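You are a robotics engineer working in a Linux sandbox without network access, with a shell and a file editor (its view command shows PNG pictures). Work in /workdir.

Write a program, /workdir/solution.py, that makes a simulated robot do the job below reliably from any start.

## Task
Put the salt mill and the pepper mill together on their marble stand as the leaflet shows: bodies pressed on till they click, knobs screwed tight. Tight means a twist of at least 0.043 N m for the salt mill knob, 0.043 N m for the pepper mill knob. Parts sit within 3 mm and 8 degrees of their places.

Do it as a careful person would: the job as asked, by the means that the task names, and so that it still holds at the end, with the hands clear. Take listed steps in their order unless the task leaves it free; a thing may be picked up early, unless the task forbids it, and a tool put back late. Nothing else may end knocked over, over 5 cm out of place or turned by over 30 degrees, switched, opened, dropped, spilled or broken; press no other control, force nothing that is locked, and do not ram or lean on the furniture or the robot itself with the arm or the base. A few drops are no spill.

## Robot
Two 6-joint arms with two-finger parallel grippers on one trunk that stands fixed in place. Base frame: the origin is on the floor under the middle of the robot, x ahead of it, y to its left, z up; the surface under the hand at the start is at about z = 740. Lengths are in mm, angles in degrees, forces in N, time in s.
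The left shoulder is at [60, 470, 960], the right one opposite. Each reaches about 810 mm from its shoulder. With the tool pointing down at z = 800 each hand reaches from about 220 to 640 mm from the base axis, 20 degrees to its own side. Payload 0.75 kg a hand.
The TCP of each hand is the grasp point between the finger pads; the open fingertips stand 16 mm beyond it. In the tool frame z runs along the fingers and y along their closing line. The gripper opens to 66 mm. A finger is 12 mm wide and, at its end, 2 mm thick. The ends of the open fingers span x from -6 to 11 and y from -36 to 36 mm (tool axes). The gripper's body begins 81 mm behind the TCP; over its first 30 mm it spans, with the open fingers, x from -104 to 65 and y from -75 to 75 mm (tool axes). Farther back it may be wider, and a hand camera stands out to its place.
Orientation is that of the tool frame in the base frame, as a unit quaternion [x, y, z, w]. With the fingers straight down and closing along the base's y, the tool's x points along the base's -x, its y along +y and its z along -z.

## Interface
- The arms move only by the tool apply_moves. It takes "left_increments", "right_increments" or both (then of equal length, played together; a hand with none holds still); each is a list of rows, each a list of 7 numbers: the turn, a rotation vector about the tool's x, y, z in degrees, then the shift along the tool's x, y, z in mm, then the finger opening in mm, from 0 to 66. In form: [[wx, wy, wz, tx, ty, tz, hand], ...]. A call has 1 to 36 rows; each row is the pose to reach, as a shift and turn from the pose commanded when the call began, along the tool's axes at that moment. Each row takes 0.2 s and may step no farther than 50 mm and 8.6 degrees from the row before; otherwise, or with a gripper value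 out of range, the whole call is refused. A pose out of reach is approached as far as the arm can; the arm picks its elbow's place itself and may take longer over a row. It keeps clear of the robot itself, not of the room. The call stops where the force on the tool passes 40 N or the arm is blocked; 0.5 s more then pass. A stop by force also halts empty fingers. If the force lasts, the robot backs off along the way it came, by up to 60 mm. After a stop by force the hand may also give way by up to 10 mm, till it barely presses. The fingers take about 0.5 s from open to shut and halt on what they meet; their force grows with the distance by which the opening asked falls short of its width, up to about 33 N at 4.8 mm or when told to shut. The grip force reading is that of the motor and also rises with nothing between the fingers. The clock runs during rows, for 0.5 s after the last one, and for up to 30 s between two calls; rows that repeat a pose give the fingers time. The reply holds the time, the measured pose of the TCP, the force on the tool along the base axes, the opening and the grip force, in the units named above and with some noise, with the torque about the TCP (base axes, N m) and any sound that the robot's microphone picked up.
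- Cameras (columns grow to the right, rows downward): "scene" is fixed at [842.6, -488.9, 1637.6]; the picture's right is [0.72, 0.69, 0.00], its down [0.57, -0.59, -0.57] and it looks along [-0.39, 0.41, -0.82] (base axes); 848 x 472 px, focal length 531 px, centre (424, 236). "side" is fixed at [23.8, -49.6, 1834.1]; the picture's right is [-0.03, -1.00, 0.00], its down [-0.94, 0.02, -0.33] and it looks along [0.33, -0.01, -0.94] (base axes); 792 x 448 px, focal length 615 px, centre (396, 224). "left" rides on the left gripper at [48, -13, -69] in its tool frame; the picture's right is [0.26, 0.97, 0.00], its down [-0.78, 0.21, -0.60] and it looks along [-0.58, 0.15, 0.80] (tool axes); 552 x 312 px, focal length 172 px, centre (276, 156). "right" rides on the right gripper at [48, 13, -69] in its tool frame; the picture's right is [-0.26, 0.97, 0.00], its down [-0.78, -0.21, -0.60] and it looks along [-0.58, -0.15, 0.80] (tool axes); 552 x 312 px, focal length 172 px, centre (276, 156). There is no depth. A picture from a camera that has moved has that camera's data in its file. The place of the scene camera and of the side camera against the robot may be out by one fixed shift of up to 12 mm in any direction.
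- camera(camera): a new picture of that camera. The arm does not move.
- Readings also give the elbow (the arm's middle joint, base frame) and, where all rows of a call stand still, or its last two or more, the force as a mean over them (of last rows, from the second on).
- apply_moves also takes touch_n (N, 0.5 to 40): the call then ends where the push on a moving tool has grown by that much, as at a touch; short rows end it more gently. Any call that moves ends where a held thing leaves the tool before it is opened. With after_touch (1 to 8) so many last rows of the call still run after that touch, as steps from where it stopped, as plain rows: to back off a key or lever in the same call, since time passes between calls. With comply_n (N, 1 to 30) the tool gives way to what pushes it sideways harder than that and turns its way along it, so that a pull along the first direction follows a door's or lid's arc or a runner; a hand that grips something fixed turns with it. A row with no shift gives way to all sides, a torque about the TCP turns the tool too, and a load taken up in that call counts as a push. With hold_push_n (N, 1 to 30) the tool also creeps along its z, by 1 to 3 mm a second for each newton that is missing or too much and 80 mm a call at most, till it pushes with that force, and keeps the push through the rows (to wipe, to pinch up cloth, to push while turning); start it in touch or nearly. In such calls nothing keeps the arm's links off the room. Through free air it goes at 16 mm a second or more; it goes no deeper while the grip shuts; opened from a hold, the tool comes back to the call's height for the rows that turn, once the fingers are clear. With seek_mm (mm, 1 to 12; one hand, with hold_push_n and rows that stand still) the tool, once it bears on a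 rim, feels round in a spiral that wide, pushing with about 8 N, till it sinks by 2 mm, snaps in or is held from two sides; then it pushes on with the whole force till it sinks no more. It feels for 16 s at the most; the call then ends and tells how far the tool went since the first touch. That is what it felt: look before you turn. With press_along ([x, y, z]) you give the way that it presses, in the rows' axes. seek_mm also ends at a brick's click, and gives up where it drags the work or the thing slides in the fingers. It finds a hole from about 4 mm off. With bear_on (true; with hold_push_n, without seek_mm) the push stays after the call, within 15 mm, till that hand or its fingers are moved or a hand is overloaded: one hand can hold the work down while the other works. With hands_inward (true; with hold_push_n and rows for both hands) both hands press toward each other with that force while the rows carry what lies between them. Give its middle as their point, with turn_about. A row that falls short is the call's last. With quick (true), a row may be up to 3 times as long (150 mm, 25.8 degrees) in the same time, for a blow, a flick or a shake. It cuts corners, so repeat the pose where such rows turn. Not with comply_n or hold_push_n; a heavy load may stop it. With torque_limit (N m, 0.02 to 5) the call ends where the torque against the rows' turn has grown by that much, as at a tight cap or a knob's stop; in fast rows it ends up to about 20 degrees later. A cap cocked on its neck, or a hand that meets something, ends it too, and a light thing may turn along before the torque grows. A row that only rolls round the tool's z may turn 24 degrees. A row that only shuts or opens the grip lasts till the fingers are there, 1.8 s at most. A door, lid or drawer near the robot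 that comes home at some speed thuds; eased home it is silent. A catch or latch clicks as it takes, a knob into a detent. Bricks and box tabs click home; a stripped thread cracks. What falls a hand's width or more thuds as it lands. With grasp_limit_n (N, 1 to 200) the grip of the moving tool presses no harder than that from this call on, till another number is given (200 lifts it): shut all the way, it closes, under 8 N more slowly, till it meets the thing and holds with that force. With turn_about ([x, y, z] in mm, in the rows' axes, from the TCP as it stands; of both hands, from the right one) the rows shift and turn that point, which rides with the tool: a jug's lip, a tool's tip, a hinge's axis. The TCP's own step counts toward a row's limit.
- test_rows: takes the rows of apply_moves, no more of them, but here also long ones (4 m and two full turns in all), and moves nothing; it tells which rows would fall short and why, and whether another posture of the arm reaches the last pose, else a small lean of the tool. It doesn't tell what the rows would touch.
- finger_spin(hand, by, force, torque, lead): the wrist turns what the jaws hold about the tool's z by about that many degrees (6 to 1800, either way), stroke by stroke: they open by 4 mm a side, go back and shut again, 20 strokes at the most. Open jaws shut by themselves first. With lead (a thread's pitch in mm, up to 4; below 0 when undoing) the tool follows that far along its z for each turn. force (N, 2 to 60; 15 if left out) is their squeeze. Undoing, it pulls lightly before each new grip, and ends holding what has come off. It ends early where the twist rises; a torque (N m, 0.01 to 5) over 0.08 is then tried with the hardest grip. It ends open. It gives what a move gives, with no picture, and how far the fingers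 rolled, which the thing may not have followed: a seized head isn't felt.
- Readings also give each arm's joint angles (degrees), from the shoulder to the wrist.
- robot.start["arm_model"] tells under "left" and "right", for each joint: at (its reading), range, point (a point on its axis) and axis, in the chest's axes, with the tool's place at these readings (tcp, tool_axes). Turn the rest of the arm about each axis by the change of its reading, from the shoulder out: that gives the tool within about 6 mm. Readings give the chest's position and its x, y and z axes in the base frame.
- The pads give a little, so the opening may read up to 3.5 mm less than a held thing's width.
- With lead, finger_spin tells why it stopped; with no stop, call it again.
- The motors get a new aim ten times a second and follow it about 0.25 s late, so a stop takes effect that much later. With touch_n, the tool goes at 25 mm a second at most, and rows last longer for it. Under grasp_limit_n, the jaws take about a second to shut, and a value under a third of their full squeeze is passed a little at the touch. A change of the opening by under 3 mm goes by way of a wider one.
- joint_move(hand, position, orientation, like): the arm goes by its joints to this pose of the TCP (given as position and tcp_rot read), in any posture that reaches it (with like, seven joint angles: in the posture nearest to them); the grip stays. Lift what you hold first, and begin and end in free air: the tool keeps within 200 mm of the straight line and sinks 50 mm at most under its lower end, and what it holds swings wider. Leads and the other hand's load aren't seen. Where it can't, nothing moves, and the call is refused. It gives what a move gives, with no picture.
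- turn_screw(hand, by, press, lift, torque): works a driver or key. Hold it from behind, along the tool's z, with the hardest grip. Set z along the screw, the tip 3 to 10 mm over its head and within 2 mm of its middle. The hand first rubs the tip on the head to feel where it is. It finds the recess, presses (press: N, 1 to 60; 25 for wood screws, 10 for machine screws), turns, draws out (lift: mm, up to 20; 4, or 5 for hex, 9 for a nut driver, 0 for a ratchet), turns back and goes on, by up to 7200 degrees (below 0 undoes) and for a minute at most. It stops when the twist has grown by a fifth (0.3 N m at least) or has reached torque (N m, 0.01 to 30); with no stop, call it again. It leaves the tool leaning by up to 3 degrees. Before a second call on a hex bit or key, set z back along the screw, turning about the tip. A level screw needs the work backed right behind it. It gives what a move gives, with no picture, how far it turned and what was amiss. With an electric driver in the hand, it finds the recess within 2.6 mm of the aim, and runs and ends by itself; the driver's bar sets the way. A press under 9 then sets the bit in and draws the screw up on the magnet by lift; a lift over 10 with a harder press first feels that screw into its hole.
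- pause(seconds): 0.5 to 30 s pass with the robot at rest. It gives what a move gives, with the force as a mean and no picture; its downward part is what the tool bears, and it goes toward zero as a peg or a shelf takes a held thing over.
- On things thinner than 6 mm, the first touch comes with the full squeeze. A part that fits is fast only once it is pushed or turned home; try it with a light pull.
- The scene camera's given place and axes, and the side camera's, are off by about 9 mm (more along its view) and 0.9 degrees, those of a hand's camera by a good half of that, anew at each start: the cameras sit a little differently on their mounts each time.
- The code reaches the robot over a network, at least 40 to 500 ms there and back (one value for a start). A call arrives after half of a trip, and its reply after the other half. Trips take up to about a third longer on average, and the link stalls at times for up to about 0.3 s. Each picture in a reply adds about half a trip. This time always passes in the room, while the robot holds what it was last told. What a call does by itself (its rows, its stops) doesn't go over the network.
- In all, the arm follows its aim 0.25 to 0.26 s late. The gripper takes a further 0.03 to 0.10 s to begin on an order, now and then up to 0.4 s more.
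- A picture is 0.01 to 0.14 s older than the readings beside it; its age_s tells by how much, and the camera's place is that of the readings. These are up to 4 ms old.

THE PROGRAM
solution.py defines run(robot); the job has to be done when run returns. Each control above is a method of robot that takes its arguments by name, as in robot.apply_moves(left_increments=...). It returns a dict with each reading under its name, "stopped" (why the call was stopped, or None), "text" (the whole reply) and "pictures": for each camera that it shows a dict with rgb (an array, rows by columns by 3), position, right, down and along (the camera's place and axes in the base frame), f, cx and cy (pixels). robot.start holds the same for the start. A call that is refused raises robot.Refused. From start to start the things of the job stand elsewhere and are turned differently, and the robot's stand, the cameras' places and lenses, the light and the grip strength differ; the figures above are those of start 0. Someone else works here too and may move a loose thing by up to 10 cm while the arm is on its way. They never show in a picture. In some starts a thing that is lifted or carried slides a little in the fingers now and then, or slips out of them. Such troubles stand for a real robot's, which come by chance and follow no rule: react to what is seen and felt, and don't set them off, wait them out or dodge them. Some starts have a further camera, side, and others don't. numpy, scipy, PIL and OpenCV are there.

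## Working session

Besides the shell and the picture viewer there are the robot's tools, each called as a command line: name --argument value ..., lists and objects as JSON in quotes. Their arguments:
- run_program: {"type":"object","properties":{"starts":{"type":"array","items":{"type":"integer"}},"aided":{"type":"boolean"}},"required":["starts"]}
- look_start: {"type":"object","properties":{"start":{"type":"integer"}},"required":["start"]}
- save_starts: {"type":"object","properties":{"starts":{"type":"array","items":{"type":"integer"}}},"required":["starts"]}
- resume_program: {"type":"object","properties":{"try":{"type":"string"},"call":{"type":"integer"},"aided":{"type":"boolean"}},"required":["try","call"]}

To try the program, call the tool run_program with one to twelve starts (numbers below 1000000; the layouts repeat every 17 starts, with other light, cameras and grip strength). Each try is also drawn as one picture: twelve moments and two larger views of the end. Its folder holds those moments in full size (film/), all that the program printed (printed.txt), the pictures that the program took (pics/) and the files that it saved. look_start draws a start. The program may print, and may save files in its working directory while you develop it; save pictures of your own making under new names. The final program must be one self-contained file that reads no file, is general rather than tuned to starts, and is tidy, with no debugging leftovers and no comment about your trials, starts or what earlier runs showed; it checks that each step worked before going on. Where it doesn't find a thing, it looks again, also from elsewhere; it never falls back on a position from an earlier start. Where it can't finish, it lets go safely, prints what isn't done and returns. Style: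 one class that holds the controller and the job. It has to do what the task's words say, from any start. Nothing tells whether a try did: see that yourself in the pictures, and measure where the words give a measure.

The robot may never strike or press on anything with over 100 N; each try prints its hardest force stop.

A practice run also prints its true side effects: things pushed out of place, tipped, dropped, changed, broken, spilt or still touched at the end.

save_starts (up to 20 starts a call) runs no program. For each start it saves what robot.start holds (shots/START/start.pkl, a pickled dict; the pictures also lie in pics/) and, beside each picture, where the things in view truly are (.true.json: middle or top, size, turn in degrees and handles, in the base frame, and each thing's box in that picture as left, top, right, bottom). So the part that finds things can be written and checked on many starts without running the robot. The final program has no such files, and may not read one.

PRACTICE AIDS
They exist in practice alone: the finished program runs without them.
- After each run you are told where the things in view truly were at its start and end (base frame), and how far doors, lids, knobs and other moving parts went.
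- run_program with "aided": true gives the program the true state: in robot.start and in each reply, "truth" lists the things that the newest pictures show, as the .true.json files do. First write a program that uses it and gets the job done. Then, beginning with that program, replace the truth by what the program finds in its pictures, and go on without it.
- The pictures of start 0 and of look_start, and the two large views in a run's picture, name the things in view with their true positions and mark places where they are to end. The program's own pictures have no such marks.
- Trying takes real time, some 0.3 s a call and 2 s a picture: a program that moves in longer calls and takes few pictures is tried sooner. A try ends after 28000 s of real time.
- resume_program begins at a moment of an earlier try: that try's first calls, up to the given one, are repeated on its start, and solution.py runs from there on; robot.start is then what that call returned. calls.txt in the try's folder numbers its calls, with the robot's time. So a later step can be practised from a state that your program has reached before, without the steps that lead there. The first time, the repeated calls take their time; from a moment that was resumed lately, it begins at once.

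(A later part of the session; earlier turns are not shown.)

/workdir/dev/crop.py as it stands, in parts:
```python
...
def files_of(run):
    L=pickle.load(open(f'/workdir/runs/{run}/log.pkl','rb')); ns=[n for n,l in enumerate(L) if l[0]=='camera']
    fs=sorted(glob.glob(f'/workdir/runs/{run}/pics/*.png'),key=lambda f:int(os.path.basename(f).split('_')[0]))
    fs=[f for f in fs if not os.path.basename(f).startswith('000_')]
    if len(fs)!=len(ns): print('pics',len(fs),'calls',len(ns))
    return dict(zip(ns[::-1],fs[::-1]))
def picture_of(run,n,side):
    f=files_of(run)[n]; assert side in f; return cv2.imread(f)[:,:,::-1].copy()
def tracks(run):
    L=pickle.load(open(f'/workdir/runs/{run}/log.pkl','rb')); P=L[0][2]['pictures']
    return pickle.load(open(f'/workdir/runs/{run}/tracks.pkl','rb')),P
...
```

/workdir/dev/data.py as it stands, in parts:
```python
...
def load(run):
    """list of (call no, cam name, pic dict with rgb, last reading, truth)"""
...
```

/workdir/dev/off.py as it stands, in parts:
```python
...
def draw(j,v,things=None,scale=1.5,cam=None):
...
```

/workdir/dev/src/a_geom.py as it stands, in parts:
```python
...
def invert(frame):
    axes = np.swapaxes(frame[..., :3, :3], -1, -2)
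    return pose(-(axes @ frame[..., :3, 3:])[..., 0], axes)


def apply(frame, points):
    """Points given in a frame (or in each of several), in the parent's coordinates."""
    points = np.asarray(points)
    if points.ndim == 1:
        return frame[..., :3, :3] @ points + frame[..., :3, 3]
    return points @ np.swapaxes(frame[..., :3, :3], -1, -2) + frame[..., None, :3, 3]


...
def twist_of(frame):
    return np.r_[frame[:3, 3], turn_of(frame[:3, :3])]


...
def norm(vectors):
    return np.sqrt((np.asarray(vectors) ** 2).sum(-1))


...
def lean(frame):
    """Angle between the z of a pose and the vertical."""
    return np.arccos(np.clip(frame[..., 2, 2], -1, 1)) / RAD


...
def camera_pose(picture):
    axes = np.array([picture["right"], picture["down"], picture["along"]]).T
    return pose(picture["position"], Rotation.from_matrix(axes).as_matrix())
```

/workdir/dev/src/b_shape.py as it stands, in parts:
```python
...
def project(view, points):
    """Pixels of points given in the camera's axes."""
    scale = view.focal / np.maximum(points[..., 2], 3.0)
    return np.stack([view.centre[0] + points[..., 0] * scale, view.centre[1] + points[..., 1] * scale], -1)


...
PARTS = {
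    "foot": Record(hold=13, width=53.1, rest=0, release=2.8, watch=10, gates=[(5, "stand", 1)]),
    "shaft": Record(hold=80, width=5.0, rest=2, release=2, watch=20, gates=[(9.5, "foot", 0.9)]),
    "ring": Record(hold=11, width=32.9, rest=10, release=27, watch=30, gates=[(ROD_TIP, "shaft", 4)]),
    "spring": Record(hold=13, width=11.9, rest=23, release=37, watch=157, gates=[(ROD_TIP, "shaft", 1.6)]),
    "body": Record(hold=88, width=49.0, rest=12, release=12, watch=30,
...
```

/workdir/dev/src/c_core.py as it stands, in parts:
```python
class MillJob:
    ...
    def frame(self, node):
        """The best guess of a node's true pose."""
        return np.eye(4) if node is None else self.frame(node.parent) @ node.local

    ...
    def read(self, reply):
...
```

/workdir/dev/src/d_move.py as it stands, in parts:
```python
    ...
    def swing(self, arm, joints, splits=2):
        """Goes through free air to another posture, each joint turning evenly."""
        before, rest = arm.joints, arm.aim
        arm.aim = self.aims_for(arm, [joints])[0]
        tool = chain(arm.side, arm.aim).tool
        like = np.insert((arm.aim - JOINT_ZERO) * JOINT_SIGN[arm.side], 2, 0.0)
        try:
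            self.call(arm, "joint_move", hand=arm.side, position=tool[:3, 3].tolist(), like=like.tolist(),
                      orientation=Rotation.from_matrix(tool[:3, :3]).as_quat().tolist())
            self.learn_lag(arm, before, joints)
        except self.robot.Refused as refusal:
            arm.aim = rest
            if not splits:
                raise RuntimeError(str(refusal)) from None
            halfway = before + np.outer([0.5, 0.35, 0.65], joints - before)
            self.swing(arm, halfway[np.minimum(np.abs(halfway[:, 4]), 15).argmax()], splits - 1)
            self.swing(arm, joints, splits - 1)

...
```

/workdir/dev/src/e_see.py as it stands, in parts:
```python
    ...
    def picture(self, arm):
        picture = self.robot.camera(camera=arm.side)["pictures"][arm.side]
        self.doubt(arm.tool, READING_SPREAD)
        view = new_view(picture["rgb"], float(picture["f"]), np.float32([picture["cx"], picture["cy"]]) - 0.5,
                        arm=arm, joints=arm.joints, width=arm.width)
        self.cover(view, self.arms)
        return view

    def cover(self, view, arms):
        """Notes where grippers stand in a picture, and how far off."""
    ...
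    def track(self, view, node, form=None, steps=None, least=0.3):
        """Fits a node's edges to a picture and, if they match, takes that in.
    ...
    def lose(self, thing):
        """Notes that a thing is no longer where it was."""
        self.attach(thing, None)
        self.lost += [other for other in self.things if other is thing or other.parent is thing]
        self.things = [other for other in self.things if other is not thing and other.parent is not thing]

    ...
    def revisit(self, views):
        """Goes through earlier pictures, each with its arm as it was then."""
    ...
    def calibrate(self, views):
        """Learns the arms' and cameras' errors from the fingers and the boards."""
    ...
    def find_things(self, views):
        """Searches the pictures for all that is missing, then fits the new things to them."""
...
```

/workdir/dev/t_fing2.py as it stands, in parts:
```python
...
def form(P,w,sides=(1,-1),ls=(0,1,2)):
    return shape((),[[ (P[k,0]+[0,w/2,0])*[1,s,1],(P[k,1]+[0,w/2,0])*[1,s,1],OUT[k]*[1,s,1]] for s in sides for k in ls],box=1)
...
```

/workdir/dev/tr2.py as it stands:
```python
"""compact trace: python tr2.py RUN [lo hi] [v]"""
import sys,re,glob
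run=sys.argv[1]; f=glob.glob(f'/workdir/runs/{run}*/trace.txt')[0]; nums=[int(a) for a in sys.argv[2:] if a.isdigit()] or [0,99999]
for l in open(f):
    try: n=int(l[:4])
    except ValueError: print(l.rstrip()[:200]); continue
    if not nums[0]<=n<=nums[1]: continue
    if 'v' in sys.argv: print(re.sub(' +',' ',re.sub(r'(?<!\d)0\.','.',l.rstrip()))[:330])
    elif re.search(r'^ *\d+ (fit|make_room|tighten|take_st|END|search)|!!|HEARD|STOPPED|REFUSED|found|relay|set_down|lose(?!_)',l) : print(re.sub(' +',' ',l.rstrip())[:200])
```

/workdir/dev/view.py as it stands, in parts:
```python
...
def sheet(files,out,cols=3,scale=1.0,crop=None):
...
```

```bash
cd /workdir/dev; python tr2.py 035_start1 94 170 v | head -30;  python tr2.py 035_start1 268 413 v; python - <<'E'
import pickle
L=pickle.load(open('/workdir/runs/035_start1/log.pkl','rb'))
for t in L[0][2]['truth']: print({k:v for k,v in t.items() if k in('name','centre','tilt','turn')})
E
```

```text
 94 identify [t90 r44 c2]
 94 found Psha.37/4 Ssha.25 Pfoo.41 Sfoo.30 Ptop.52 Stop.08/18 Sbus.30 Pbus.11/36 Pbod.43 Sbod.26 Pkno.27 Skno.19 Srin.42 Prin.39 Sspr.37 Pspr.21 missing []
 94 close_looks Sshaft
 94 . view
 97 . view
 102 close_looks Sfoot
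 102 . view
 106 . view
 111 close_looks Stop
 111 . view
 115 . view
 121 close_looks Sbush
 121 . view
 124 . view
 129 close_looks Pbush
 129 . view
 132 . view
 137 close_looks Sbody
 137 . view
 140 . view
 145 close_looks Pknob
 145 . view
 148 . view
 153 close_looks Sknob
 153 . view
 156 . view
 161 close_looks Pspring
 161 . view
 165 . view
 170 lose Sshaft
 268 fit shaft salt [t339 r254 c73]
 268 fell_into_place shaft salt [t339 r254 c73]
 268 . plan l t30 o30 c.1
 268 pick Sshaft [t339 r256 c75]
 280 . l:Ssha.58 l:Sspr.64 l:Ssha.45 l:Ssha.43 w4.9
 283 . l:Ssha.41
 283 insert left Sshaft [t357 r266 c76]
 286 . view
 290 . l:stan.46 l:Sfoo.30 l:Ssha.42 r:stan.33 r:Sfoo.20 r:Ssha.36 => [.09 1.14] h42.4 l1.7 T[445 -36 877]/1
 293 . >27.5:30.8(2.2,F3) l:stan.44 l:Sfoo.32 l:Ssha.41 r:stan.34 r:Sfoo.20 r:Ssha.27 => [ 2.66 -.2 ] h30.6 l.1 T[447 -36 865]/0 T[444 -35 767]/0
 294 . >18.5:19.8(3.0,F5)
 294 thread Sshaft 9.50 foot .90
 297 . >13.5:15.3(1.3,F4) l:stan.43 l:Sfoo.34 l:Ssha.35 r:stan.37 r:Sfoo.20 r:Ssha.29 => [ 1.23 -.04] h15.1 l.3 T[445 -35 850]/1 T[444 -35 767]/0
 300 . >13.5:12.7(.6,F-0) l:stan.43 l:Sfoo.39 l:Ssha.41 r:stan.38 r:Sfoo.22 r:Ssha.31 => [.44 .52] h12.8 l.5 T[445 -35 848]/0 T[444 -35 767]/0
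 303 . >9.0:9.1(.3,F3) >5.3:6.9(.4,F4) >1.5:2.6(1.3,F4)
 306 inspect Sshaft
 308 . l:stan.55 l:Sfoo.29 l:Ssha.57 r:stan.38 r:Sfoo.19 r:Ssha.40 => [ .98 -3.13] h-.4 l1.0 T[443 -37 837]/0 T[444 -37 767]/0
 310 . l:stan.51 l:Sfoo.27 l:Ssha.55 r:stan.39 r:Sfoo.19 r:Ssha.40 => [ 1.07 -3.22] h-.3 l1.0 T[443 -37 837]/0 T[444 -37 767]/0
 310 !! the shaft does not sit right
 314 fit shaft salt [t393 r292 c81]
 314 fell_into_place shaft salt [t393 r292 c81]
 314 . plan l t30 o30 c.0
 314 pick Sshaft [t393 r294 c83]
 324 . l:Ssha.52 l:Ssha.58 l:Ssha.40 w4.9
 327 . l:Ssha.40
 327 insert left Sshaft [t408 r304 c84]
 329 . view
 333 . l:stan.48 l:Sfoo.26 l:Ssha.40 r:stan.34 r:Sfoo.21 r:Ssha.33 => [ .71 -2.38] h39.9 l.8 T[445 -39 875]/1 T[444 -37 767]/0
 336 . >27.5:29.4(1.3,F4) l:stan.45 l:Sfoo.25 l:Ssha.36 r:stan.36 r:Sfoo.20 r:Ssha.29 => [ .76 -1.57] h28.8 l.5 T[445 -38 864]/1 T[444 -37 767]/0
 337 . >18.5:18.4(.8,F4)
 337 thread Sshaft 9.50 foot .90
 340 . >13.5:13.6(1.9,F4) l:stan.42 l:Sfoo.20 l:Ssha.39 r:stan.37 r:Sfoo.20 r:Ssha.23 => [ 1.86 -1.3 ] h13.7 l.8 T[446 -37 849]/1 T[444 -37 767]/0
 343 . >13.5:11.7(.8,F-1) l:stan.42 l:Sfoo.22 l:Ssha.41 r:stan.37 r:Sfoo.21 r:Ssha.25 => [.18 .62] h11.5 l.4 T[445 -36 847]/2 T[444 -37 767]/0
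 346 . >8.2:8.8(.7,F1) >4.8:7.2(.9,F3) >1.5:3.4(.6,F2)
 349 inspect Sshaft
 351 . l:stan.54 l:Sfoo.36 l:Ssha.60 r:stan.39 r:Sfoo.20 r:Ssha.36 => [ .16 -1.12] h.9 l.7 T[443 -36 837]/0 T[443 -36 767]/0
 353 . l:stan.54 l:Sfoo.36 l:Ssha.56 r:stan.39 r:Sfoo.22 r:Ssha.39 => [ .21 -1.14] h.8 l.8 T[443 -36 837]/0 T[443 -36 767]/0
 357 fit shaft pepper [t440 r327 c87]
 357 fell_into_place shaft pepper [t440 r327 c87]
 357 . plan r t30 o30 c1.8
 357 pick Pshaft [t440 r329 c88]
 361 . r:Psha.50 r:Ptop.81 r:Pspr.06
 361 lose Pspring
 361 !! the spring is not where it was
 363 fit shaft pepper [t450 r333 c88]
 363 fell_into_place shaft pepper [t450 r333 c88]
 363 search [t450 r333 c88]
 405 identify
 405 found Pspr.21 missing []
 405 close_looks Pspring
 405 . view
 408 . view
 413 lose Pspring
 413 found Pspr.18 missing []
 413 . plan r t30 o30 c1.8
 413 pick Pshaft [t503 r365 c95]
{'name': 'marble mill stand', 'centre': [494.0, -21.0, 751.0], 'tilt': 0}
{'name': 'salt mill foot', 'centre': [322.0, 15.0, 749.0], 'tilt': 0}
{'name': 'salt mill shaft', 'centre': [536.0, 273.0, 831.0], 'tilt': 0}
{'name': 'salt burr ring', 'centre': [466.0, 438.0, 749.0], 'tilt': 0}
{'name': 'mill spring', 'centre': [603.0, 246.0, 751.0], 'tilt': 0}
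{'name': 'mill bush', 'centre': [309.0, -86.0, 748.0], 'tilt': 0}
{'name': 'salt mill top', 'centre': [462.0, 115.0, 763.0], 'tilt': 16}
{'name': 'pepper mill foot', 'centre': [423.0, -167.0, 761.0], 'tilt': 0}
{'name': 'pepper mill shaft', 'centre': [536.0, -263.0, 831.0], 'tilt': 0}
{'name': 'pepper burr ring', 'centre': [308.0, -221.0, 749.0], 'tilt': 0}
{'name': 'mill spring', 'centre': [478.0, -252.0, 763.0], 'tilt': 0}
{'name': 'mill bush', 'centre': [516.0, -409.0, 754.0], 'tilt': 37}
{'name': 'pepper mill top', 'centre': [463.0, -307.0, 769.0], 'tilt': 0}
{'name': 'salt mill body', 'centre': [366.0, 147.0, 802.0], 'tilt': 0}
{'name': 'salt mill knob', 'centre': [520.0, 431.0, 750.0], 'tilt': 0}
{'name': 'pepper mill body', 'centre': [444.0, -451.0, 790.0], 'tilt': 0}
```

```bash
ls /workdir/runs/035_start1 /workdir/runs/035_start1/film; cat /workdir/runs/035_start1/printed.txt | head -40
```

```text
/workdir/runs/035_start1:
calls.txt
film
film.png
log.pkl
pics
printed.txt
solution.py
trace.txt
tracks.pkl

/workdir/runs/035_start1/film:
00_0s.png
01_68s.png
02_137s.png
03_293s.png
04_565s.png
05_866s.png
06_1066s.png
07_1460s.png
08_2006s.png
09_2600s.png
10_2882s.png
11_3197s.png
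Making room: there is no way to bring the top to its place.
Making room: there is no way to bring the top to its place.
Making room: there is no way to bring the top to its place.
salt shaft: the shaft does not sit right.
pepper shaft: the spring is not where it was.
pepper ring: the ring has to be taken another way.
pepper ring: the ring has to be taken another way.
pepper ring: the ring has to be taken another way.
pepper ring: the ring has to be taken another way.
pepper ring: the ring has to be taken another way.
salt body: the body is not where it was.
salt body: the body is not where it was.
pepper body: the body is not where it was.
salt top: there is no way to bring the top to its place.
salt top: there is no way to bring the top to its place.
salt top: there is no way to bring the top to its place.
salt top: there is no way to bring the top to its place.
salt top: there is no way to bring the top to its place.
salt top: there is no way to bring the top to its place.
pepper knob: the knob is not where it was.
pepper knob's tightening: the pepper knob does not go down.
Not done: salt top, salt knob, salt knob's tightening.
```

View /workdir/runs/035_start1/film.png

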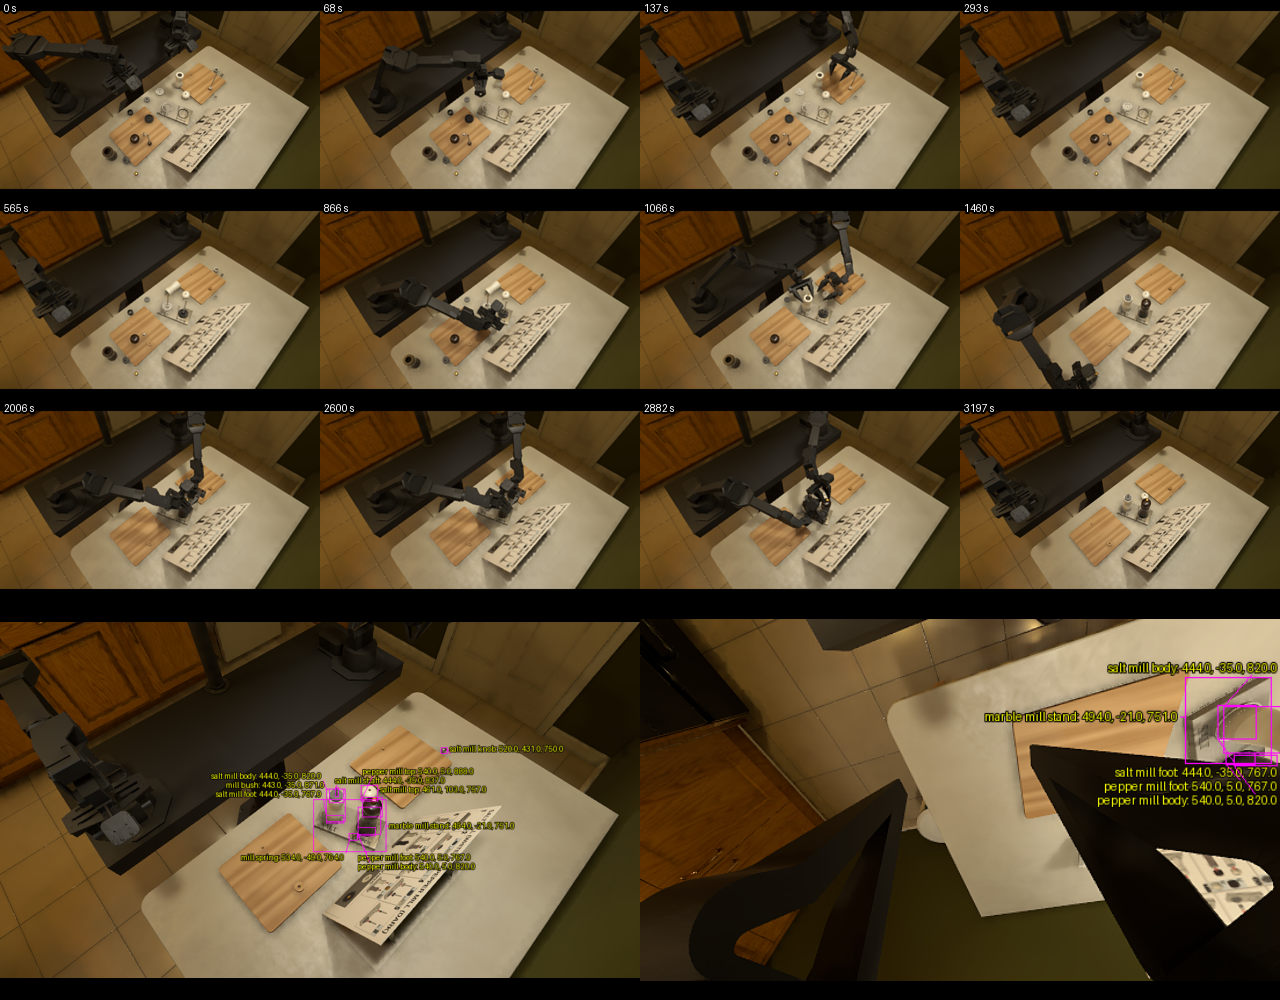

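```bash
cd /workdir/dev; python tr2.py 035_start1 530 560 v | grep -v fell_; python tr2.py 035_start1 672 830 v | grep -v fell_
```

```text
 530 fit ring pepper [t626 r458 c104]
 530 . plan r t50 o40 c10.0
 530 pick Pring [t626 r460 c106]
 535 . r:Prin.36 r:Sbus.19
 535 !! the ring has to be taken another way
 538 fit ring pepper [t641 r467 c107]
 538 . plan r t40 o48 c13.1
 538 pick Pring [t641 r469 c108]
 542 . r:Prin.42 r:Sbus.40
 542 !! the ring has to be taken another way
 544 fit ring pepper [t652 r474 c109]
 544 . plan r t45 o48 c9.3
 544 pick Pring [t652 r476 c111]
 547 . r:Prin.49 r:Sbus.29
 547 !! the ring has to be taken another way
 549 fit ring pepper [t663 r481 c111]
 549 . plan r t45 o48 c9.5
 549 pick Pring [t663 r483 c113]
 552 . r:Prin.52 r:Sbus.31
 552 !! the ring has to be taken another way
 554 fit ring pepper [t673 r488 c113]
 554 . plan r t45 o40 c10.4
 554 pick Pring [t673 r490 c115]
 558 . r:Prin.56 r:Sbus.29
 558 !! the ring has to be taken another way
 560 fit ring pepper [t684 r495 c115]
 560 . plan r t45 o48 c9.1
 560 pick Pring [t684 r497 c118]
 672 fit spring pepper [t807 r597 c124]
 672 . plan r t50 o30 c4.6
 672 pick Pspring [t807 r598 c125]
 685 . r:Pspr.28 r:Ptop.48 r:Pbus.38 r:Pspr.55 w12.6
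 688 insert right Pspring [t826 r612 c125]
 691 . view
 696 . r:Psha.46 l:Psha.68 => [1.88 1.27] h185.9 l.3 T[541 0 954]/3 T[540 4 837]/0
 699 . >175.0:175.4(.6,F4) r:Psha.48 l:Psha.69 => [ .1 -.08] h175.7 l.2 T[540 -2 944]/3 T[540 4 837]/0
 700 . >166.0:166.1(.7,F5)
 700 thread Pspring 157 shaft 1.60
 703 . >161.0:158.1(.8,F3) r:Psha.53 l:Psha.68 => [-.75 -.06] h157.5 l.1 T[539 -2 926]/3 T[540 4 837]/0
 706 . >161.0:157.5(.7,F0) r:Psha.57 l:Psha.66 => [-.81 .21] h157.0 l.2 T[539 -2 926]/3 T[540 4 837]/0
 709 . >161.0:158.4(.7,F-2) r:Psha.56 l:Psha.67 => [-.58 .12] h158.0 l.3 T[540 -2 928]/3 T[540 4 837]/0
 712 . >161.0:160.9(.3,F-1) r:Psha.47 l:Psha.68 => [-.51 .18] h160.8 l.1 T[540 -2 931]/3 T[540 4 837]/0
 715 . >156.9:156.5(1.0,F6) >152.9:151.7(.3,F7) >149.0:141.0(2.8,F4)
 715 lower Pspring shaft 37
 724 . >129.3:124.4(1.7,F3) >117.6:106.4(3.7,F2) >106.0:97.6(2.0,F2) >94.3:90.4(1.1,F4) >82.7:77.6(2.4,F4) >71.0:64.3(2.7,F4) >59.3:51.1(3.8,F4) >47.7:41.0(3.8,F4) >36.0:29.7(2.6,F5)
 727 inspect Pspring
 729 . r:stan.44 r:Psha.23 r:Pfoo.23 r:Prin.22 r:Pspr.10 l:Psha.55 => [.3 .66] h22.1 l.3 T[540 5 837]/0
 731 . r:stan.39 r:Psha.24 r:Pfoo.24 r:Prin.18 r:Pspr.16 l:Psha.66 => [.3 .66] h22.1 l.3 T[540 5 837]/0
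 735 fit body salt [t870 r670 c128]
 735 . plan r t30 o64 c.2
 735 pick Sbody [t870 r673 c131]
 739 . r:Sbod.08
 739 lose Sbody
 739 !! the body is not where it was
 741 fit body salt [t882 r680 c131]
 741 search [t882 r680 c131]
 763 identify
 763 found Sbod.14/83 missing []
 763 close_looks Sbody
 763 . view
 766 . view
 771 lose Sbody
 771 found Sbod.33/92 missing []
 771 . plan r t75 o64 c4.2
 771 pick Sbody [t917 r707 c138]
 776 . r:Sbod.24
 776 lose Sbody
 776 !! the body is not where it was
 779 fit body salt [t932 r714 c138]
 779 search [t932 r714 c138]
 822 identify
 822 found Sbod.19/91 missing []
 822 close_looks Sbody
 822 . view
 825 . view
 830 lose Sbody
 830 found Sbod.25/91 missing []
 830 . plan r t75 o64 c3.9
 830 pick Sbody [t992 r759 c152]
```

```bash
cd /workdir/dev; cat > moved.py <<'E'
"""python moved.py RUN : when did things move while not held (from the truth)"""
import sys,glob,pickle,numpy as np
run=glob.glob(f'/workdir/runs/{sys.argv[1]}*')[0]
L=pickle.load(open(run+'/log.pkl','rb')); last={}
pat=sys.argv[2] if len(sys.argv)>2 else ''
for n,(name,kw,r) in enumerate(L):
    if name not in('camera','start'): continue
    hands=[np.array(r[s+'_position']) for s in('left','right') if s+'_position' in r]
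    for t in r.get('truth') or []:
        c=np.array(t['centre']); k=t['name']
        if k in('mill spring','mill bush'):
            ks=[q for q in last if q.startswith(k)]
            if n==0: k=k+str(len(ks))
            elif len(ks)<2 and all(np.linalg.norm(last[q][1]-c)>3 for q in ks): k=k+str(len(ks))
            else: k=min(ks,key=lambda q:np.linalg.norm(last[q][1]-c))
        if k in last and pat in k:
            m,c0,t0=last[k]
            if (np.linalg.norm(c-c0)>4 or abs(t.get('tilt',0)-t0)>8) and (pat or n-m>14): print(k,m,'->',n,c0.astype(int),t0,c.astype(int),t.get('tilt'))
        last[k]=(n,c,t.get('tilt',0))
E
python moved.py 035_start1; python moved.py 035_start1 "salt mill body" | head -5;  python moved.py 035_start1 "salt mill top"; python tr2.py 035_start1 917 950 v;  python tr2.py 035_start1 1261 1300 v
```

```text
salt burr ring 505 -> 523 [443 -35 928] 0 [443 -36 777] 0
pepper burr ring 591 -> 609 [539   3 926] 1 [540   4 777] 0
mill spring1 647 -> 665 [ 478 -252  763] 0 [442 -36 792] 0
mill spring1 712 -> 728 [540  -2 931] 3 [442 -36 792] 0
mill spring1 862 -> 877 [533 -49 764] 90 [442 -36 792] 0
salt mill body 862 -> 877 [442 -37 966] 0 [443 -35 842] 0
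mill spring1 1237 -> 1254 [533 -49 764] 90 [443 -35 792] 0
mill bush0 1237 -> 1254 [540   4 871] 0 [443 -35 871] 0
pepper mill top 1237 -> 1254 [541   3 935] 2 [540   4 888] 0
salt mill body 185 -> 190 [366 147 802] 0 [366 130 802] 19
salt mill body 218 -> 225 [366 130 802] 20 [365 149 802] 0
salt mill body 429 -> 436 [365 149 802] 0 [368  86 766] 91
salt mill body 840 -> 848 [368  86 766] 91 [369  86 824] 91
salt mill body 848 -> 854 [369  86 824] 91 [445 -37 991] 1
salt mill top 1350 -> 1352 [462 115 763] 16 [461 103 757] 0
 917 fit body pepper [t1078 r828 c157]
 917 fell_into_place body pepper [t1078 r828 c157]
 917 . plan r t65 o64 c4.2
 917 pick Pbody [t1078 r830 c159]
 920 . r:Pbod.15
 920 lose Pbody
 920 !! the body is not where it was
 922 fit body pepper [t1088 r834 c159]
 922 fell_into_place body pepper [t1088 r834 c159]
 922 search [t1088 r834 c159]
 944 identify
 944 found Pbod.46 missing []
 944 . plan r t65 o64 c4.1
 944 pick Pbody [t1108 r849 c163]
1261 fit knob pepper [t1405 r1172 c189]
1261 fell_into_place knob pepper [t1405 r1172 c189]
1261 . plan r t45 o31 c2.0
1261 pick Pknob [t1405 r1173 c190]
1265 . r:Pkno.23
1265 lose Pknob
1265 !! the knob is not where it was
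1267 fit knob pepper [t1415 r1178 c190]
1267 fell_into_place knob pepper [t1415 r1178 c190]
1267 search [t1415 r1178 c190]
1289 identify
1289 found Pkno.30 missing []
1289 close_looks Pknob
1289 . view
1292 . view
1297 lose Pknob
1297 found Pkno.36 missing []
1297 . plan r t40 o31 c2.1
1297 pick Pknob [t1449 r1198 c194]
```

```bash
cd /workdir/dev; python tr2.py 035_start1 170 225 v | grep -v "relay\|make_room\|no way"; python tr2.py 035_start1 413 440 v; python - <<'E'
import pickle,numpy as np
from crop import *
T,P=tracks('035_start1')
L=pickle.load(open('/workdir/runs/035_start1/log.pkl','rb'))
for t in T:
    if t[2] in('body','top') and t[4] is not None and 94<t[0]<260:
        p=L[t[0]][2]['pictures'][t[1]]; c=camera_pose(p)@t[3]
        print(t[0],t[1],t[2],c[:3,3].round(),round(float(lean(c))),round(t[4],2))
E
```

```text
 170 lose Sshaft
 170 lose Sfoot
 170 lose Stop
 170 lose Sbush
 170 lose Pbush
 170 lose Sbody
 170 lose Pknob
 170 lose Sknob
 170 lose Pspring
 170 found Ssha.37 Sfoo.27 Stop.17 Sbus.26 Pbus.17/36 Sbod.29 Pkno.39 Skno.14 Pspr.05 missing []
 170 fit foot salt [t218 r171 c65]
 170 fell_into_place foot salt [t218 r171 c65]
 170 . plan r t15 o66 c.5
 170 pick Sfoot [t218 r173 c67]
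 182 . r:Sfoo.33 r:Sbus.81 r:Sfoo.39 r:Sfoo.41 w52.9
 185 . r:Sfoo.38
 185 insert right Sfoot [t262 r189 c68]
 187 . view
 191 . r:stan.40 r:Sfoo.39 l:stan.34 l:Sfoo.50 => [.13 .96] h28.6 l1.2 T[444 -35 795]/0
 194 . >23.0:27.4(6.8,F4) r:stan.39 r:Sfoo.41 l:stan.30 l:Sfoo.45 => [-1.52 6.98] h26.8 l.2 T[442 -29 793]/1
 195 . >14.0:12.4(1.9,F4)
 195 thread Sfoot 5 stand 1
 198 . >9.0:5.2(2.5,F2) r:stan.36 r:Sfoo.40 l:stan.35 l:Sfoo.55 => [-.75 -2.01] h5.7 l.1 T[443 -38 773]/1
 201 . >9.0:5.8(2.1,F1) r:stan.36 r:Sfoo.40 l:stan.36 l:Sfoo.56 => [-.74 -1.98] h5.9 l.2 T[443 -38 773]/1
 204 . >9.0:7.4(1.3,F1) r:stan.39 r:Sfoo.41 l:stan.35 l:Sfoo.55 => [-.61 -1.31] h7.5 l.3 T[443 -37 774]/1
 207 . >9.0:7.7(1.1,F-0) r:stan.39 r:Sfoo.42 l:stan.35 l:Sfoo.56 => [-.73 -.97] h7.8 l.4 T[443 -37 775]/1
 211 . >3.8:6.5(1.0,F4) >-.2:.6(.7,F2) r:stan.36 r:Sfoo.37 l:stan.35 l:Sfoo.50 => [.15 .73] h.5 l.4 T[444 -35 767]/1
 214 inspect Sfoot
 216 . r:stan.44 r:Sfoo.33 l:stan.36 l:Sfoo.56 => [.3 1.13] h.3 l.6 T[444 -35 767]/0
 218 . r:stan.44 r:Sfoo.34 l:stan.36 l:Sfoo.56 => [.27 1.12] h.4 l.6 T[444 -35 767]/0
 222 fit foot pepper [t293 r219 c70]
 222 fell_into_place foot pepper [t293 r219 c70]
 222 . plan r t-35 o66 c1.7
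 222 pick Pfoot [t293 r220 c71]
 413 lose Pspring
 413 found Pspr.18 missing []
 413 . plan r t30 o30 c1.8
 413 pick Pshaft [t503 r365 c95]
 426 . r:Psha.53 r:Ptop.89 r:Pspr.20 r:Psha.48 r:Psha.46 w5.0
 429 . r:Psha.46
 429 insert right Pshaft [t524 r377 c95]
 432 . view
 437 . r:stan.58 r:Pfoo.26 r:Psha.36 l:stan.51 l:Pfoo.48 l:Psha.50 => [1.83 .27] h34.7 l1.9 T[539 2 871]/2 T[539 4 767]/0
 440 . >27.5:27.2(4.4,F-1) r:stan.54 r:Pfoo.24 r:Psha.35 l:stan.52 l:Pfoo.50 l:Psha.56 => [ 3.56 -2.4 ] h27.4 l.9 T[542 1 864]/1 T[539 4 767]/0
97 left top [636. 135. 739.] 1 0.08
106 left top [643. 132. 750.] 1 0.21
106 left body [ 425. -449.  737.] 1 0.35
115 left top [642. 140. 741.] 1 0.13
115 left body [ 423. -439.  727.] 1 0.3
119 left top [645. 124. 747.] 1 0.15
132 right body [ 443. -446.  744.] 1 0.89
135 right body [ 440. -448.  739.] 1 0.72
143 left top [640. 138. 744.] 1 0.15
143 left body [ 422. -443.  729.] 1 0.29
148 right top [682. 128. 758.] 1 0.07
165 right body [ 433. -452.  735.] 1 0.29
168 right body [ 432. -449.  737.] 1 0.69
```

```bash
cd /workdir/dev; cat off.py; cat t18.py 2>/dev/null | head -40; head -30 t19.py; cat build.py
```

```text
import glob,pickle,sys,time
exec(compile(''.join(open(f).read() for f in sorted(glob.glob('/workdir/dev/src/*.py'))),'mill','exec'))
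from data import load
from view import sheet
import lay
np.set_printoptions(precision=2,suppress=True,linewidth=200)
RUNS={s:f'028_start{s+17}' if s<9 else f'029_start{s+17}' for s in range(17)}
class Fake:
    def camera(s,camera): return {'pictures':{camera:s.p}}
def setup(run,cls=None):
    D=load(run); r=Fake(); r.start=dict(D[0][3]); r.start['pictures']={c:p for i,c,p,l,T in D if i==0}
    j=(cls or MillJob)(r); views=[]; TT={}
    for i,c,p,l,T in D:
        for t in T or []: TT[t['name'],tuple(t['centre'])]=t
        if i==0 or l[c+'_grip_width']<60: continue
        j.read(l); r.p=p; views.append(j.picture(j.arms[c=='right']))
    j.truth=list(TT.values()); return j,views
def draw(j,v,things=None,scale=1.5,cam=None):
    im=cv2.resize((255*(v.rgb[:,:,::-1]/255.)**.7).astype(np.uint8),None,fx=scale,fy=scale,interpolation=cv2.INTER_CUBIC)
    for t in things or j.things:
        loc=invert(v.camera if cam is None else cam)@j.frame(t)
        if apply(loc,t.form.middle)[2]<20: continue
        e=edges_of(v,t.form,loc); e=keep(e,in_sight(v,e.pixels,apply(loc,t.form.middle)[2])) if cam is None else j.visible(v,t.form,loc,t)
        for u in e.pixels: cv2.circle(im,tuple(np.round(((u+.5)*scale-.5)*8).astype(int)),6,(0,255,0),-1,cv2.LINE_AA,3)
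    return im
from prep import *
ims=[]
for s in (9,13):
    j,V=ready(s); j.find_things(V); 
    for v in V: v.free=cv2.erode(np.isinf(v.cover).astype(np.uint8),np.ones((3,3)),borderValue=0)
    j.explain(V,[t for t in j.things if t.kind in('stand','leaflet','shaft','socket')]); D=j.unexplained(V); ims.append(cv2.cvtColor(np.clip(255-D[::-1,::-1]*25,0,255).astype(np.uint8),cv2.COLOR_GRAY2BGR))
sheet(ims,'/workdir/v/a.png',1,1.5)
from prep import *
def scene(s):
    r=Fake(); D=load(RUNS[0]); r.start=dict(D[0][3]); r.start['pictures']={c:p for i,c,p,l,T in D if i==0}
    j=MillJob(r); j.floor=TABLE
    for k,m,f in pickle.load(open(f'/tmp/lay{s}.pkl','rb'))['things']: j.new_thing(k,f,[1]*6,m)
    for a in j.arms: j.read_joints(a,j.parked(a))
    return j
def tl(pl): return np.degrees(np.arccos(-pl.hold[2,2]))*(1 if pl.hold[2,0]<=0 else -1)
def dry(j,only=None):
    st=j.thing('stand'); out=''
    for k,P in PARTS.items():
        for m in SEATS:
            t=j.thing(k,m); ax=apply(j.frame(st),SEATS[m]); goal=pose(ax+UP*P.release); rise=P.gates[0][0]-P.release+HOVER
            if only is None or k in only:
              pl=j.plan_transfer(t,j.frame(t),goal,rise)
              if pl.cost>30:
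                try:
                    pl,stop=j.plan_relay(t,goal,rise); out+=' RELAY(%s %s%.0f/%.0f lean%.0f)'%(stop[:2,3].round(),pl.arm.side[0],tl(pl),pl.cost,lean(stop))
                    t.local=stop; pl=j.plan_transfer(t,j.frame(t),goal,rise)
                except RuntimeError: out+=' FAIL'+m+k
              if pl.cost<np.inf: out+=' %s%s:%s%.0f/%.0f'%(m[0].upper(),k[:2],pl.arm.side[0],tl(pl),pl.cost)
            t.local=pose(ax+UP*P.rest); t.fitted=True
            if k=='knob' and (only is None or 'screw' in only):
                try: b=j.plan_screwing(j.thing('top',m)); out+=' [hold %s %s t%.0f turn t%.0f %d° c%.0f]'%(b.hands[0].kind,b.hands[0].arm.side[0],tl(b.hands[0]),tl(b.hands[1]),7.5*(len(b.stroke)-1),b.cost)
                except RuntimeError: out+=' SCREWFAIL'
    return out
if __name__=='__main__':
  for a in sys.argv[1:]:
    s,*only=a.split(':'); t=time.time(); o=dry(scene(int(s)),only or None); print(s,'%.0fs'%(time.time()-t),o,flush=True)
import glob,sys
src=''.join(open(f).read()+('' if i<1 else '\n') for i,f in enumerate(sorted(glob.glob('/workdir/dev/src/*.py'))))
import re
src=re.sub(r'\n{3,}(?=    )','\n\n',src); src=re.sub(r'\n{4,}','\n\n\n',src).rstrip('\n')+'\n'
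if 'clean' not in sys.argv:
    src="import os\nos.environ['OMP_NUM_THREADS']=os.environ['OPENBLAS_NUM_THREADS']='1'\n"+src+open('/workdir/dev/trace.py').read()+''.join(open('/workdir/dev/'+f).read() for f in sys.argv[1:] if f.endswith('.py'))
compile(src,'solution.py','exec'); open('/workdir/solution.py','w').write(src); print(len(src.splitlines()),'lines')
```

```bash
cd /workdir/dev; cat prep.py; cat > replay.py <<'E'
"""replays a logged run with the present sources: j=replay(run, upto)"""
from crop import *
class Halt(BaseException): pass
class Replay:
    class Refused(Exception): pass
    def __init__(s,run,upto):
        s.run=run; s.L=pickle.load(open(f'/workdir/runs/{run}/log.pkl','rb')); s.n=0; s.upto=upto
        s.start=dict(s.L[0][2]); s.start['pictures']={c:dict(p,rgb=None) for c,p in s.start['pictures'].items()}
    def __getattr__(s,name):
        def f(**kw):
            if s.n>=s.upto: raise Halt()
            nm,kw0,r=s.L[s.n+1]
            if name=='joint_move' and (nm!=name or norm(np.array(kw['position'])-kw0['position'])>25): raise s.Refused('no way')
            if nm!=name: print('DIVERGED',s.n+1,name,nm); raise Halt()
            s.n+=1; r=dict(r)
            if name=='camera': c=kw['camera']; r['pictures']={c:dict(r['pictures'][c],rgb=picture_of(s.run,s.n,c))}
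            return r
        return f
def replay(run,upto,cls=None):
    r=Replay(run,upto); j=(cls or MillJob)(r)
    try: j.run()
    except Halt: pass
    return j
def truths(run,upto=0):
    """first true place of every thing"""
    L=pickle.load(open(f'/workdir/runs/{run}/log.pkl','rb')); out=[]
    for l in L[:max(upto,170)]:
        for t in l[2].get('truth') or []:
            if not any(t['name']==u['name'] and (t['name'] not in('mill spring','mill bush') or norm(np.array(t['centre'])-u['centre'])<9) for u in out): out.append(t)
    return out
def compare(j,TT):
    for t in j.things:
        if t.kind in PARTS:
            m=apply(j.frame(t),t.form.middle); c=[x for x in TT if t.kind in x['name'].replace('spring','sp ring' if t.kind=='x' else 'spring') and (t.kind!='ring' or 'burr' in x['name']) and (t.kind in('spring','bush') or t.mill in x['name'])]
            x=min(c,key=lambda x:norm(m-x['centre'])); print(t.mill[0],t.kind,m.round(),(m-x['centre']).round(1),'lean %.0f/%d'%(lean(j.frame(t)),x['tilt']),'m%.2f'%t.merit)
def load_views(run,upto,cls=None):
    """job with all pictures up to a call, without running the job"""
    r=Replay(run,upto); j=(cls or MillJob)(r); V=[]
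    for n,(name,kw,rep) in enumerate(r.L[:upto+1]):
        if n and name=='camera':
            j.read(rep); r.n=n-1; V.append(j.picture(j.arms[kw['camera']=='right'])); V[-1].n=n
    return j,V
E
cat > t32.py <<'E'
from replay import *
run='035_start1'; j,V=load_views(run,170); TT=truths(run)
S=[v for v in V if v.n<=94]; j.calibrate(S); j.find_things(S); compare(j,TT)
pickle.dump([(v.n,v.arm.side,v.camera) for v in V],open('/tmp/v.pkl','wb'))
c=np.array([366,147,802.]); ims=[]
for v in S:
    p=apply(invert(v.camera),c); u=project(v,p)
    if p[2]>50 and 0<u[0]<552 and 0<u[1]<230: ims.append(draw(j,v,scale=1))
sheet(ims[:9],'/workdir/v/a.png',3)
E
python t32.py
```

```text
import os; os.environ['OMP_NUM_THREADS']=os.environ['OPENBLAS_NUM_THREADS']='1'
from off import *
cv2.setNumThreads(1)
def ready(s):
    j,V=setup(RUNS[s]); j.calibrate(V)
    for v in V: v.free=cv2.erode(np.isinf(v.cover).astype(np.uint8),np.ones((3,3)),borderValue=0); v.clues={}
    return j,V
def crops(j,V,p,size=40,n=8,form=None,frame=None,px=110):
    out=[]
    for v in V:
        c=apply(invert(v.camera),np.array(p,float))
        if c[2]<40: continue
        u=project(v,c)
        if not in_sight(v,u[None],1e6)[0]: continue
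        r=size*v.focal/c[2]; k=px/(2*r); M=np.array([[k,0,px/2-k*u[0]],[0,k,px/2-k*u[1]]])
        im=cv2.warpAffine((255*(v.rgb[:,:,::-1]/255.)**.8).astype(np.uint8),M,(px,px),flags=cv2.INTER_CUBIC)
        if form is not None:
            for q in edges_of(v,form,invert(v.camera)@frame).pixels@M[:,:2].T+M[:,2]: cv2.circle(im,tuple(np.round(q).astype(int)),0,(0,200,0),-1)
        out.append((c[2],im))
    out=[o[1] for o in sorted(out,key=lambda o:o[0])][:n]
    return out+[np.zeros((px,px,3),np.uint8)]*(n-len(out))Traceback (most recent call last):
  File "/workdir/dev/t32.py", line 2, in <module>
    run='035_start1'; j,V=load_views(run,170); TT=truths(run)
                          ~~~~~~~~~~^^^^^^^^^
  File "/workdir/dev/replay.py", line 41, in load_views
    j.read(rep); r.n=n-1; V.append(j.picture(j.arms[kw['camera']=='right'])); V[-1].n=n
    ~~~~~~^^^^^
  File "mill", line 728, in read
KeyError: 'left_joint angles'
```

```bash
cd /workdir/dev; python - <<'E'
s=open('replay.py').read()
s=s.replace("""        if n and name=='camera':
            j.read(rep); r.n=n-1;""","""        if name!='camera': j.read(rep)
        else:
            r.n=n-1;""")
open('replay.py','w').write(s)
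E
python t32.py
```

```text
p shaft [ 532. -260.  833.] [-4.2  3.3  2.3] lean 4/0 m0.37
s shaft [534. 272. 831.] [-2.2 -0.5 -0.4] lean 0/0 m0.25
p foot [ 421. -166.  761.] [-1.7  0.6  0. ] lean 0/0 m0.42
s foot [321.  15. 749.] [-1.2  0.2 -0. ] lean 0/0 m0.30
p top [ 462. -307.  768.] [-0.8  0.2 -0.8] lean 0/0 m0.52
s top [460. 115. 763.] [-2.1  0.1  0.2] lean 18/16 m0.09
s bush [308. -86. 747.] [-1.1  0.5 -0.5] lean 0/0 m0.30
p bush [ 515. -409.  753.] [-0.8 -0.1 -1.1] lean 36/37 m0.11
p body [ 443. -452.  790.] [-0.7 -0.6 -0.1] lean 0/0 m0.44
s body [364. 147. 802.] [-1.9 -0.2  0.1] lean 0/0 m0.26Traceback (most recent call last):
  File "/workdir/dev/t32.py", line 3, in <module>
    S=[v for v in V if v.n<=94]; j.calibrate(S); j.find_things(S); compare(j,TT)
                                                                   ~~~~~~~^^^^^^
  File "/workdir/dev/replay.py", line 35, in compare
    x=min(c,key=lambda x:norm(m-x['centre'])); print(t.mill[0],t.kind,m.round(),(m-x['centre']).round(1),'lean %.0f/%d'%(lean(j.frame(t)),x['tilt']),'m%.2f'%t.merit)
ValueError: min() iterable argument is empty
```

```bash
cd /workdir/dev; python - <<'E'
s=open('replay.py').read()
s=s.replace("            x=min(c,key=lambda x:norm(m-x['centre'])); print(","            if not c: print(t.mill[0],t.kind,m.round(),'?','m%.2f'%t.merit); continue\n            x=min(c,key=lambda x:norm(m-x['centre'])); print(")
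open('replay.py','w').write(s)
E
cat > t32.py <<'E'
from replay import *
run='035_start1'; j,V=load_views(run,170); TT=truths(run)
S=[v for v in V if v.n<=94]; C=[v for v in V if v.n>94]
j.calibrate(S); D=[p for p in j.find_things(S) if p.merit<0.33 or lean(j.frame(p))>5]
for v in j.revisit(C):
    j.cover(v,[v.arm]); c0=j.frame(v.arm.camera)
    ms=[(t,j.track(v,t)) for t in sorted(j.things,key=lambda t:-t.form.size) if t.kind!='socket']
    print(v.n,v.arm.side,' '.join('%s%s%.2f'%((t.mill or ' ')[0],t.kind[:4],m) for t,m in ms if m is not None), twist_of(invert(c0)@j.frame(v.arm.camera)))
compare(j,TT)
for p in D: j.lose(p)
j.find_things(V); print(); compare(j,TT)
E
python t32.py
```

```text
97 left  leaf0.73  boar0.82  boar0.67  stan0.46 sshaf0.55 stop0.45 pfoot0.73 sspri0.59 [-1.5   0.66  0.39  0.3  -0.15  0.12]
100 left  boar0.77 sshaf0.55 sring0.74 sspri0.74 sknob0.61 [ 1.72  0.47  0.79 -0.22  0.03 -0.07]
106 left  leaf0.83  boar0.43  boar0.33  stan0.39 pshaf0.45 pbody0.45 sbody0.32 ptop0.67 stop0.41 pfoot0.45 sfoot0.41 sbush0.41 pbush0.51 pring0.49 pspri0.52 pknob0.37 [-0.76 -0.18 -0.24 -0.17 -0.14 -0.13]
109 left  boar0.57  stan0.34 ptop0.67 pfoot0.38 sfoot0.33 sbush0.48 pbush0.70 pspri0.36 [-0.66 -0.18  0.62 -0.46 -0.15 -0.04]
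115 left  leaf0.71  boar0.65  stan0.38 pshaf0.30 pbody0.45 sbody0.36 ptop0.33 stop0.20 pfoot0.43 pbush0.39 pring0.44 pspri0.14 pknob0.38 [-1.16  0.93 -0.78  0.24 -0.09  0.08]
119 left  leaf0.94  boar0.71  boar0.64  stan0.44 sbody0.48 stop0.40 sring0.72 sknob0.55 [ 1.19  0.13  0.65  0.01 -0.06 -0.12]
124 right  boar0.36  stan0.39 sbody0.35 sfoot0.29 sbush0.44 pring0.42 [-0.51 -0.69  1.05 -0.11  0.26  0.26]
127 right  leaf0.79  boar0.32  boar0.48  stan0.38 sshaf0.24 sbody0.21 stop0.19 pfoot0.18 sfoot0.22 sbush0.16 sspri0.15 sknob0.10 [-1.36  1.24  2.56 -0.02  0.06 -0.06]
132 right  boar0.34  boar0.58  stan0.21 pshaf0.24 sshaf0.27 pbody0.44 sbody0.19 ptop0.21 stop0.08 pfoot0.11 sfoot0.16 sbush0.12 pbush0.29 sring0.01 pring0.14 pspri0.05 pknob0.26 [ 1.98  1.71  0.06  0.65  0.21 -0.18]
135 right  boar0.56 pbody0.46 ptop0.59 pbush0.24 pring0.14 pspri0.36 [ 0.19  0.65  2.51 -0.14  0.19  0.06]
140 left  boar0.70  boar0.70  stan0.48 pbody0.66 sbody0.48 ptop0.72 stop0.55 pfoot0.52 sfoot0.49 sbush0.48 pring0.48 [-1.66  0.94  2.06 -0.14 -0.04 -0.18]
143 left  leaf0.86  boar0.53  boar0.59  stan0.44 pshaf0.22 sshaf0.44 pbody0.41 sbody0.59 ptop0.58 stop0.42 pfoot0.45 sfoot0.47 sbush0.49 pbush0.33 pring0.45 sspri0.65 pspri0.27 [-1.1  -0.23  0.95 -0.04 -0.11 -0.01]
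148 right  leaf0.14  boar0.84  boar0.74  stan0.31 sshaf0.23 ptop0.14 pbush0.38 pring0.17 sspri0.10 pknob0.27 [ 2.15 -0.34 -1.45  0.12 -0.15 -0.14]
151 right  leaf0.84 pbush0.72 pknob0.22 [-1.44  0.46 -0.93 -0.07  0.14 -0.16]
156 left  boar0.68  boar0.51  stan0.45 pshaf0.33 sshaf0.48 pbody0.16 sbody0.43 stop0.67 pfoot0.30 sfoot0.25 sbush0.20 pbush0.25 sring0.80 pring0.25 sknob0.50 [-0.91  0.26  0.82  0.11 -0.32 -0.08]
159 left  leaf0.64  boar0.52 sring0.67 sspri0.72 sknob0.28 [-0.05 -1.67  0.36 -0.17 -0.06  0.16]
165 right  boar0.63 pshaf0.30 pbody0.29 ptop0.44 pfoot0.56 pbush0.34 pring0.26 pspri0.24 pknob0.25 [-1.59  0.48  0.23  0.06  0.26  0.38]
168 right  leaf0.50  boar0.55  stan0.36 pshaf0.20 pbody0.68 ptop0.50 pfoot0.35 pbush0.41 pspri0.24 [ 1.15 -1.07 -0.66 -0.12 -0.07 -0.17]
p shaft [ 533. -260.  833.] [-3.1  3.3  2.1] lean 4/0 m0.37
s shaft [534. 273. 830.] [-1.6 -0.3 -0.5] lean 0/0 m0.25
p foot [ 422. -166.  761.] [-1.   0.9  0.2] lean 0/0 m0.42
s foot [321.  15. 749.] [-0.6  0.2 -0.2] lean 0/0 m0.30
p top [ 463. -306.  768.] [-0.5  0.5 -0.7] lean 0/0 m0.52
s top [460. 115. 763.] [-1.5  0.1  0.1] lean 17/16 m0.09
s bush [309. -86. 747.] [-0.4  0.5 -0.7] lean 0/0 m0.30
p bush [ 515. -408.  754.] [-0.5  1.  -0.4] lean 36/37 m0.11
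p body [ 444. -451.  790.] [-0.3  0.3  0.2] lean 0/0 m0.44
s body [365. 147. 802.] [-1.1 -0.3 -0.1] lean 0/0 m0.26
p knob [ 603. -413.  750.] ? m0.27
s knob [519. 431. 750.] [-1.  -0.2 -0.2] lean 0/0 m0.19
s ring [465. 438. 749.] [-1.2 -0.3  0.1] lean 0/0 m0.42
p ring [ 308. -220.  749.] [-0.3  0.5 -0.3] lean 0/0 m0.39
s spring [602. 246. 751.] [-1.4 -0.3  0.3] lean 0/0 m0.33
p spring [ 477. -252.  763.] [-0.7  0.4  0. ] lean 0/0 m0.21

p shaft [ 533. -260.  833.] [-3.1  3.2  2.1] lean 4/0 m0.37
p foot [ 422. -166.  761.] [-1.   0.9  0.2] lean 0/0 m0.42
p top [ 463. -307.  768.] [-0.4  0.4 -0.7] lean 0/0 m0.52
p body [ 444. -451.  790.] [-0.2  0.2  0.2] lean 0/0 m0.44
s ring [465. 438. 749.] [-1.3 -0.4  0.1] lean 0/0 m0.42
p ring [ 308. -221.  749.] [-0.2  0.4 -0.3] lean 0/0 m0.39
s spring [601. 246. 751.] [-1.5 -0.3  0.3] lean 0/0 m0.33
s shaft [535. 272. 831.] [-1.1 -0.6  0.3] lean 0/0 m0.42
s foot [322.  15. 749.] [-0.1  0.2 -0.1] lean 0/0 m0.34
s top [461. 115. 763.] [-1.   0.2  0.4] lean 17/16 m0.22
s bush [309. -86. 747.] [ 0.   0.2 -0.9] lean 0/0 m0.29
p bush [ 516. -408.  753.] [-0.2  1.  -1.1] lean 37/37 m0.24
s body [365. 147. 802.] [-0.5 -0.2 -0. ] lean 0/0 m0.38
p knob [ 604. -412.  750.] ? m0.40
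s knob [520. 430. 750.] [-0.4 -0.5  0. ] lean 0/0 m0.18
p spring [ 478. -253.  763.] [ 0.2 -0.6 -0.3] lean 0/0 m0.18
```

```bash
cd /workdir/dev; cat >> t32.py <<'E'
for v in C:
    if v.n in (124,127,132,135,148,165): print(v.n,v.joints.round())
sheet([draw(j,v,scale=1.4) for v in C if v.n in (127,132,135,148)],'/workdir/v/a.png',2)
print(j.arms[1].offsets, j.arms[0].offsets)
E
python t32.py | tail -7
```

```text
124 [  40.   55.   59.   26.   84. -128.]
127 [ 52.  28. 100.  10.  38. -26.]
132 [  -9.   57.   55.   25.   88. -130.]
135 [ 12.  52.  58.  -6.  83. 151.]
148 [-11.  52.  65.  35.  65. -98.]
165 [ 44.  54.  59. -24.  84. 127.]
[ 0.76  0.28 -0.81 -1.68  0.7  -1.97] [ 0.38 -0.27  0.2  -1.2  -0.1   0.32]
```

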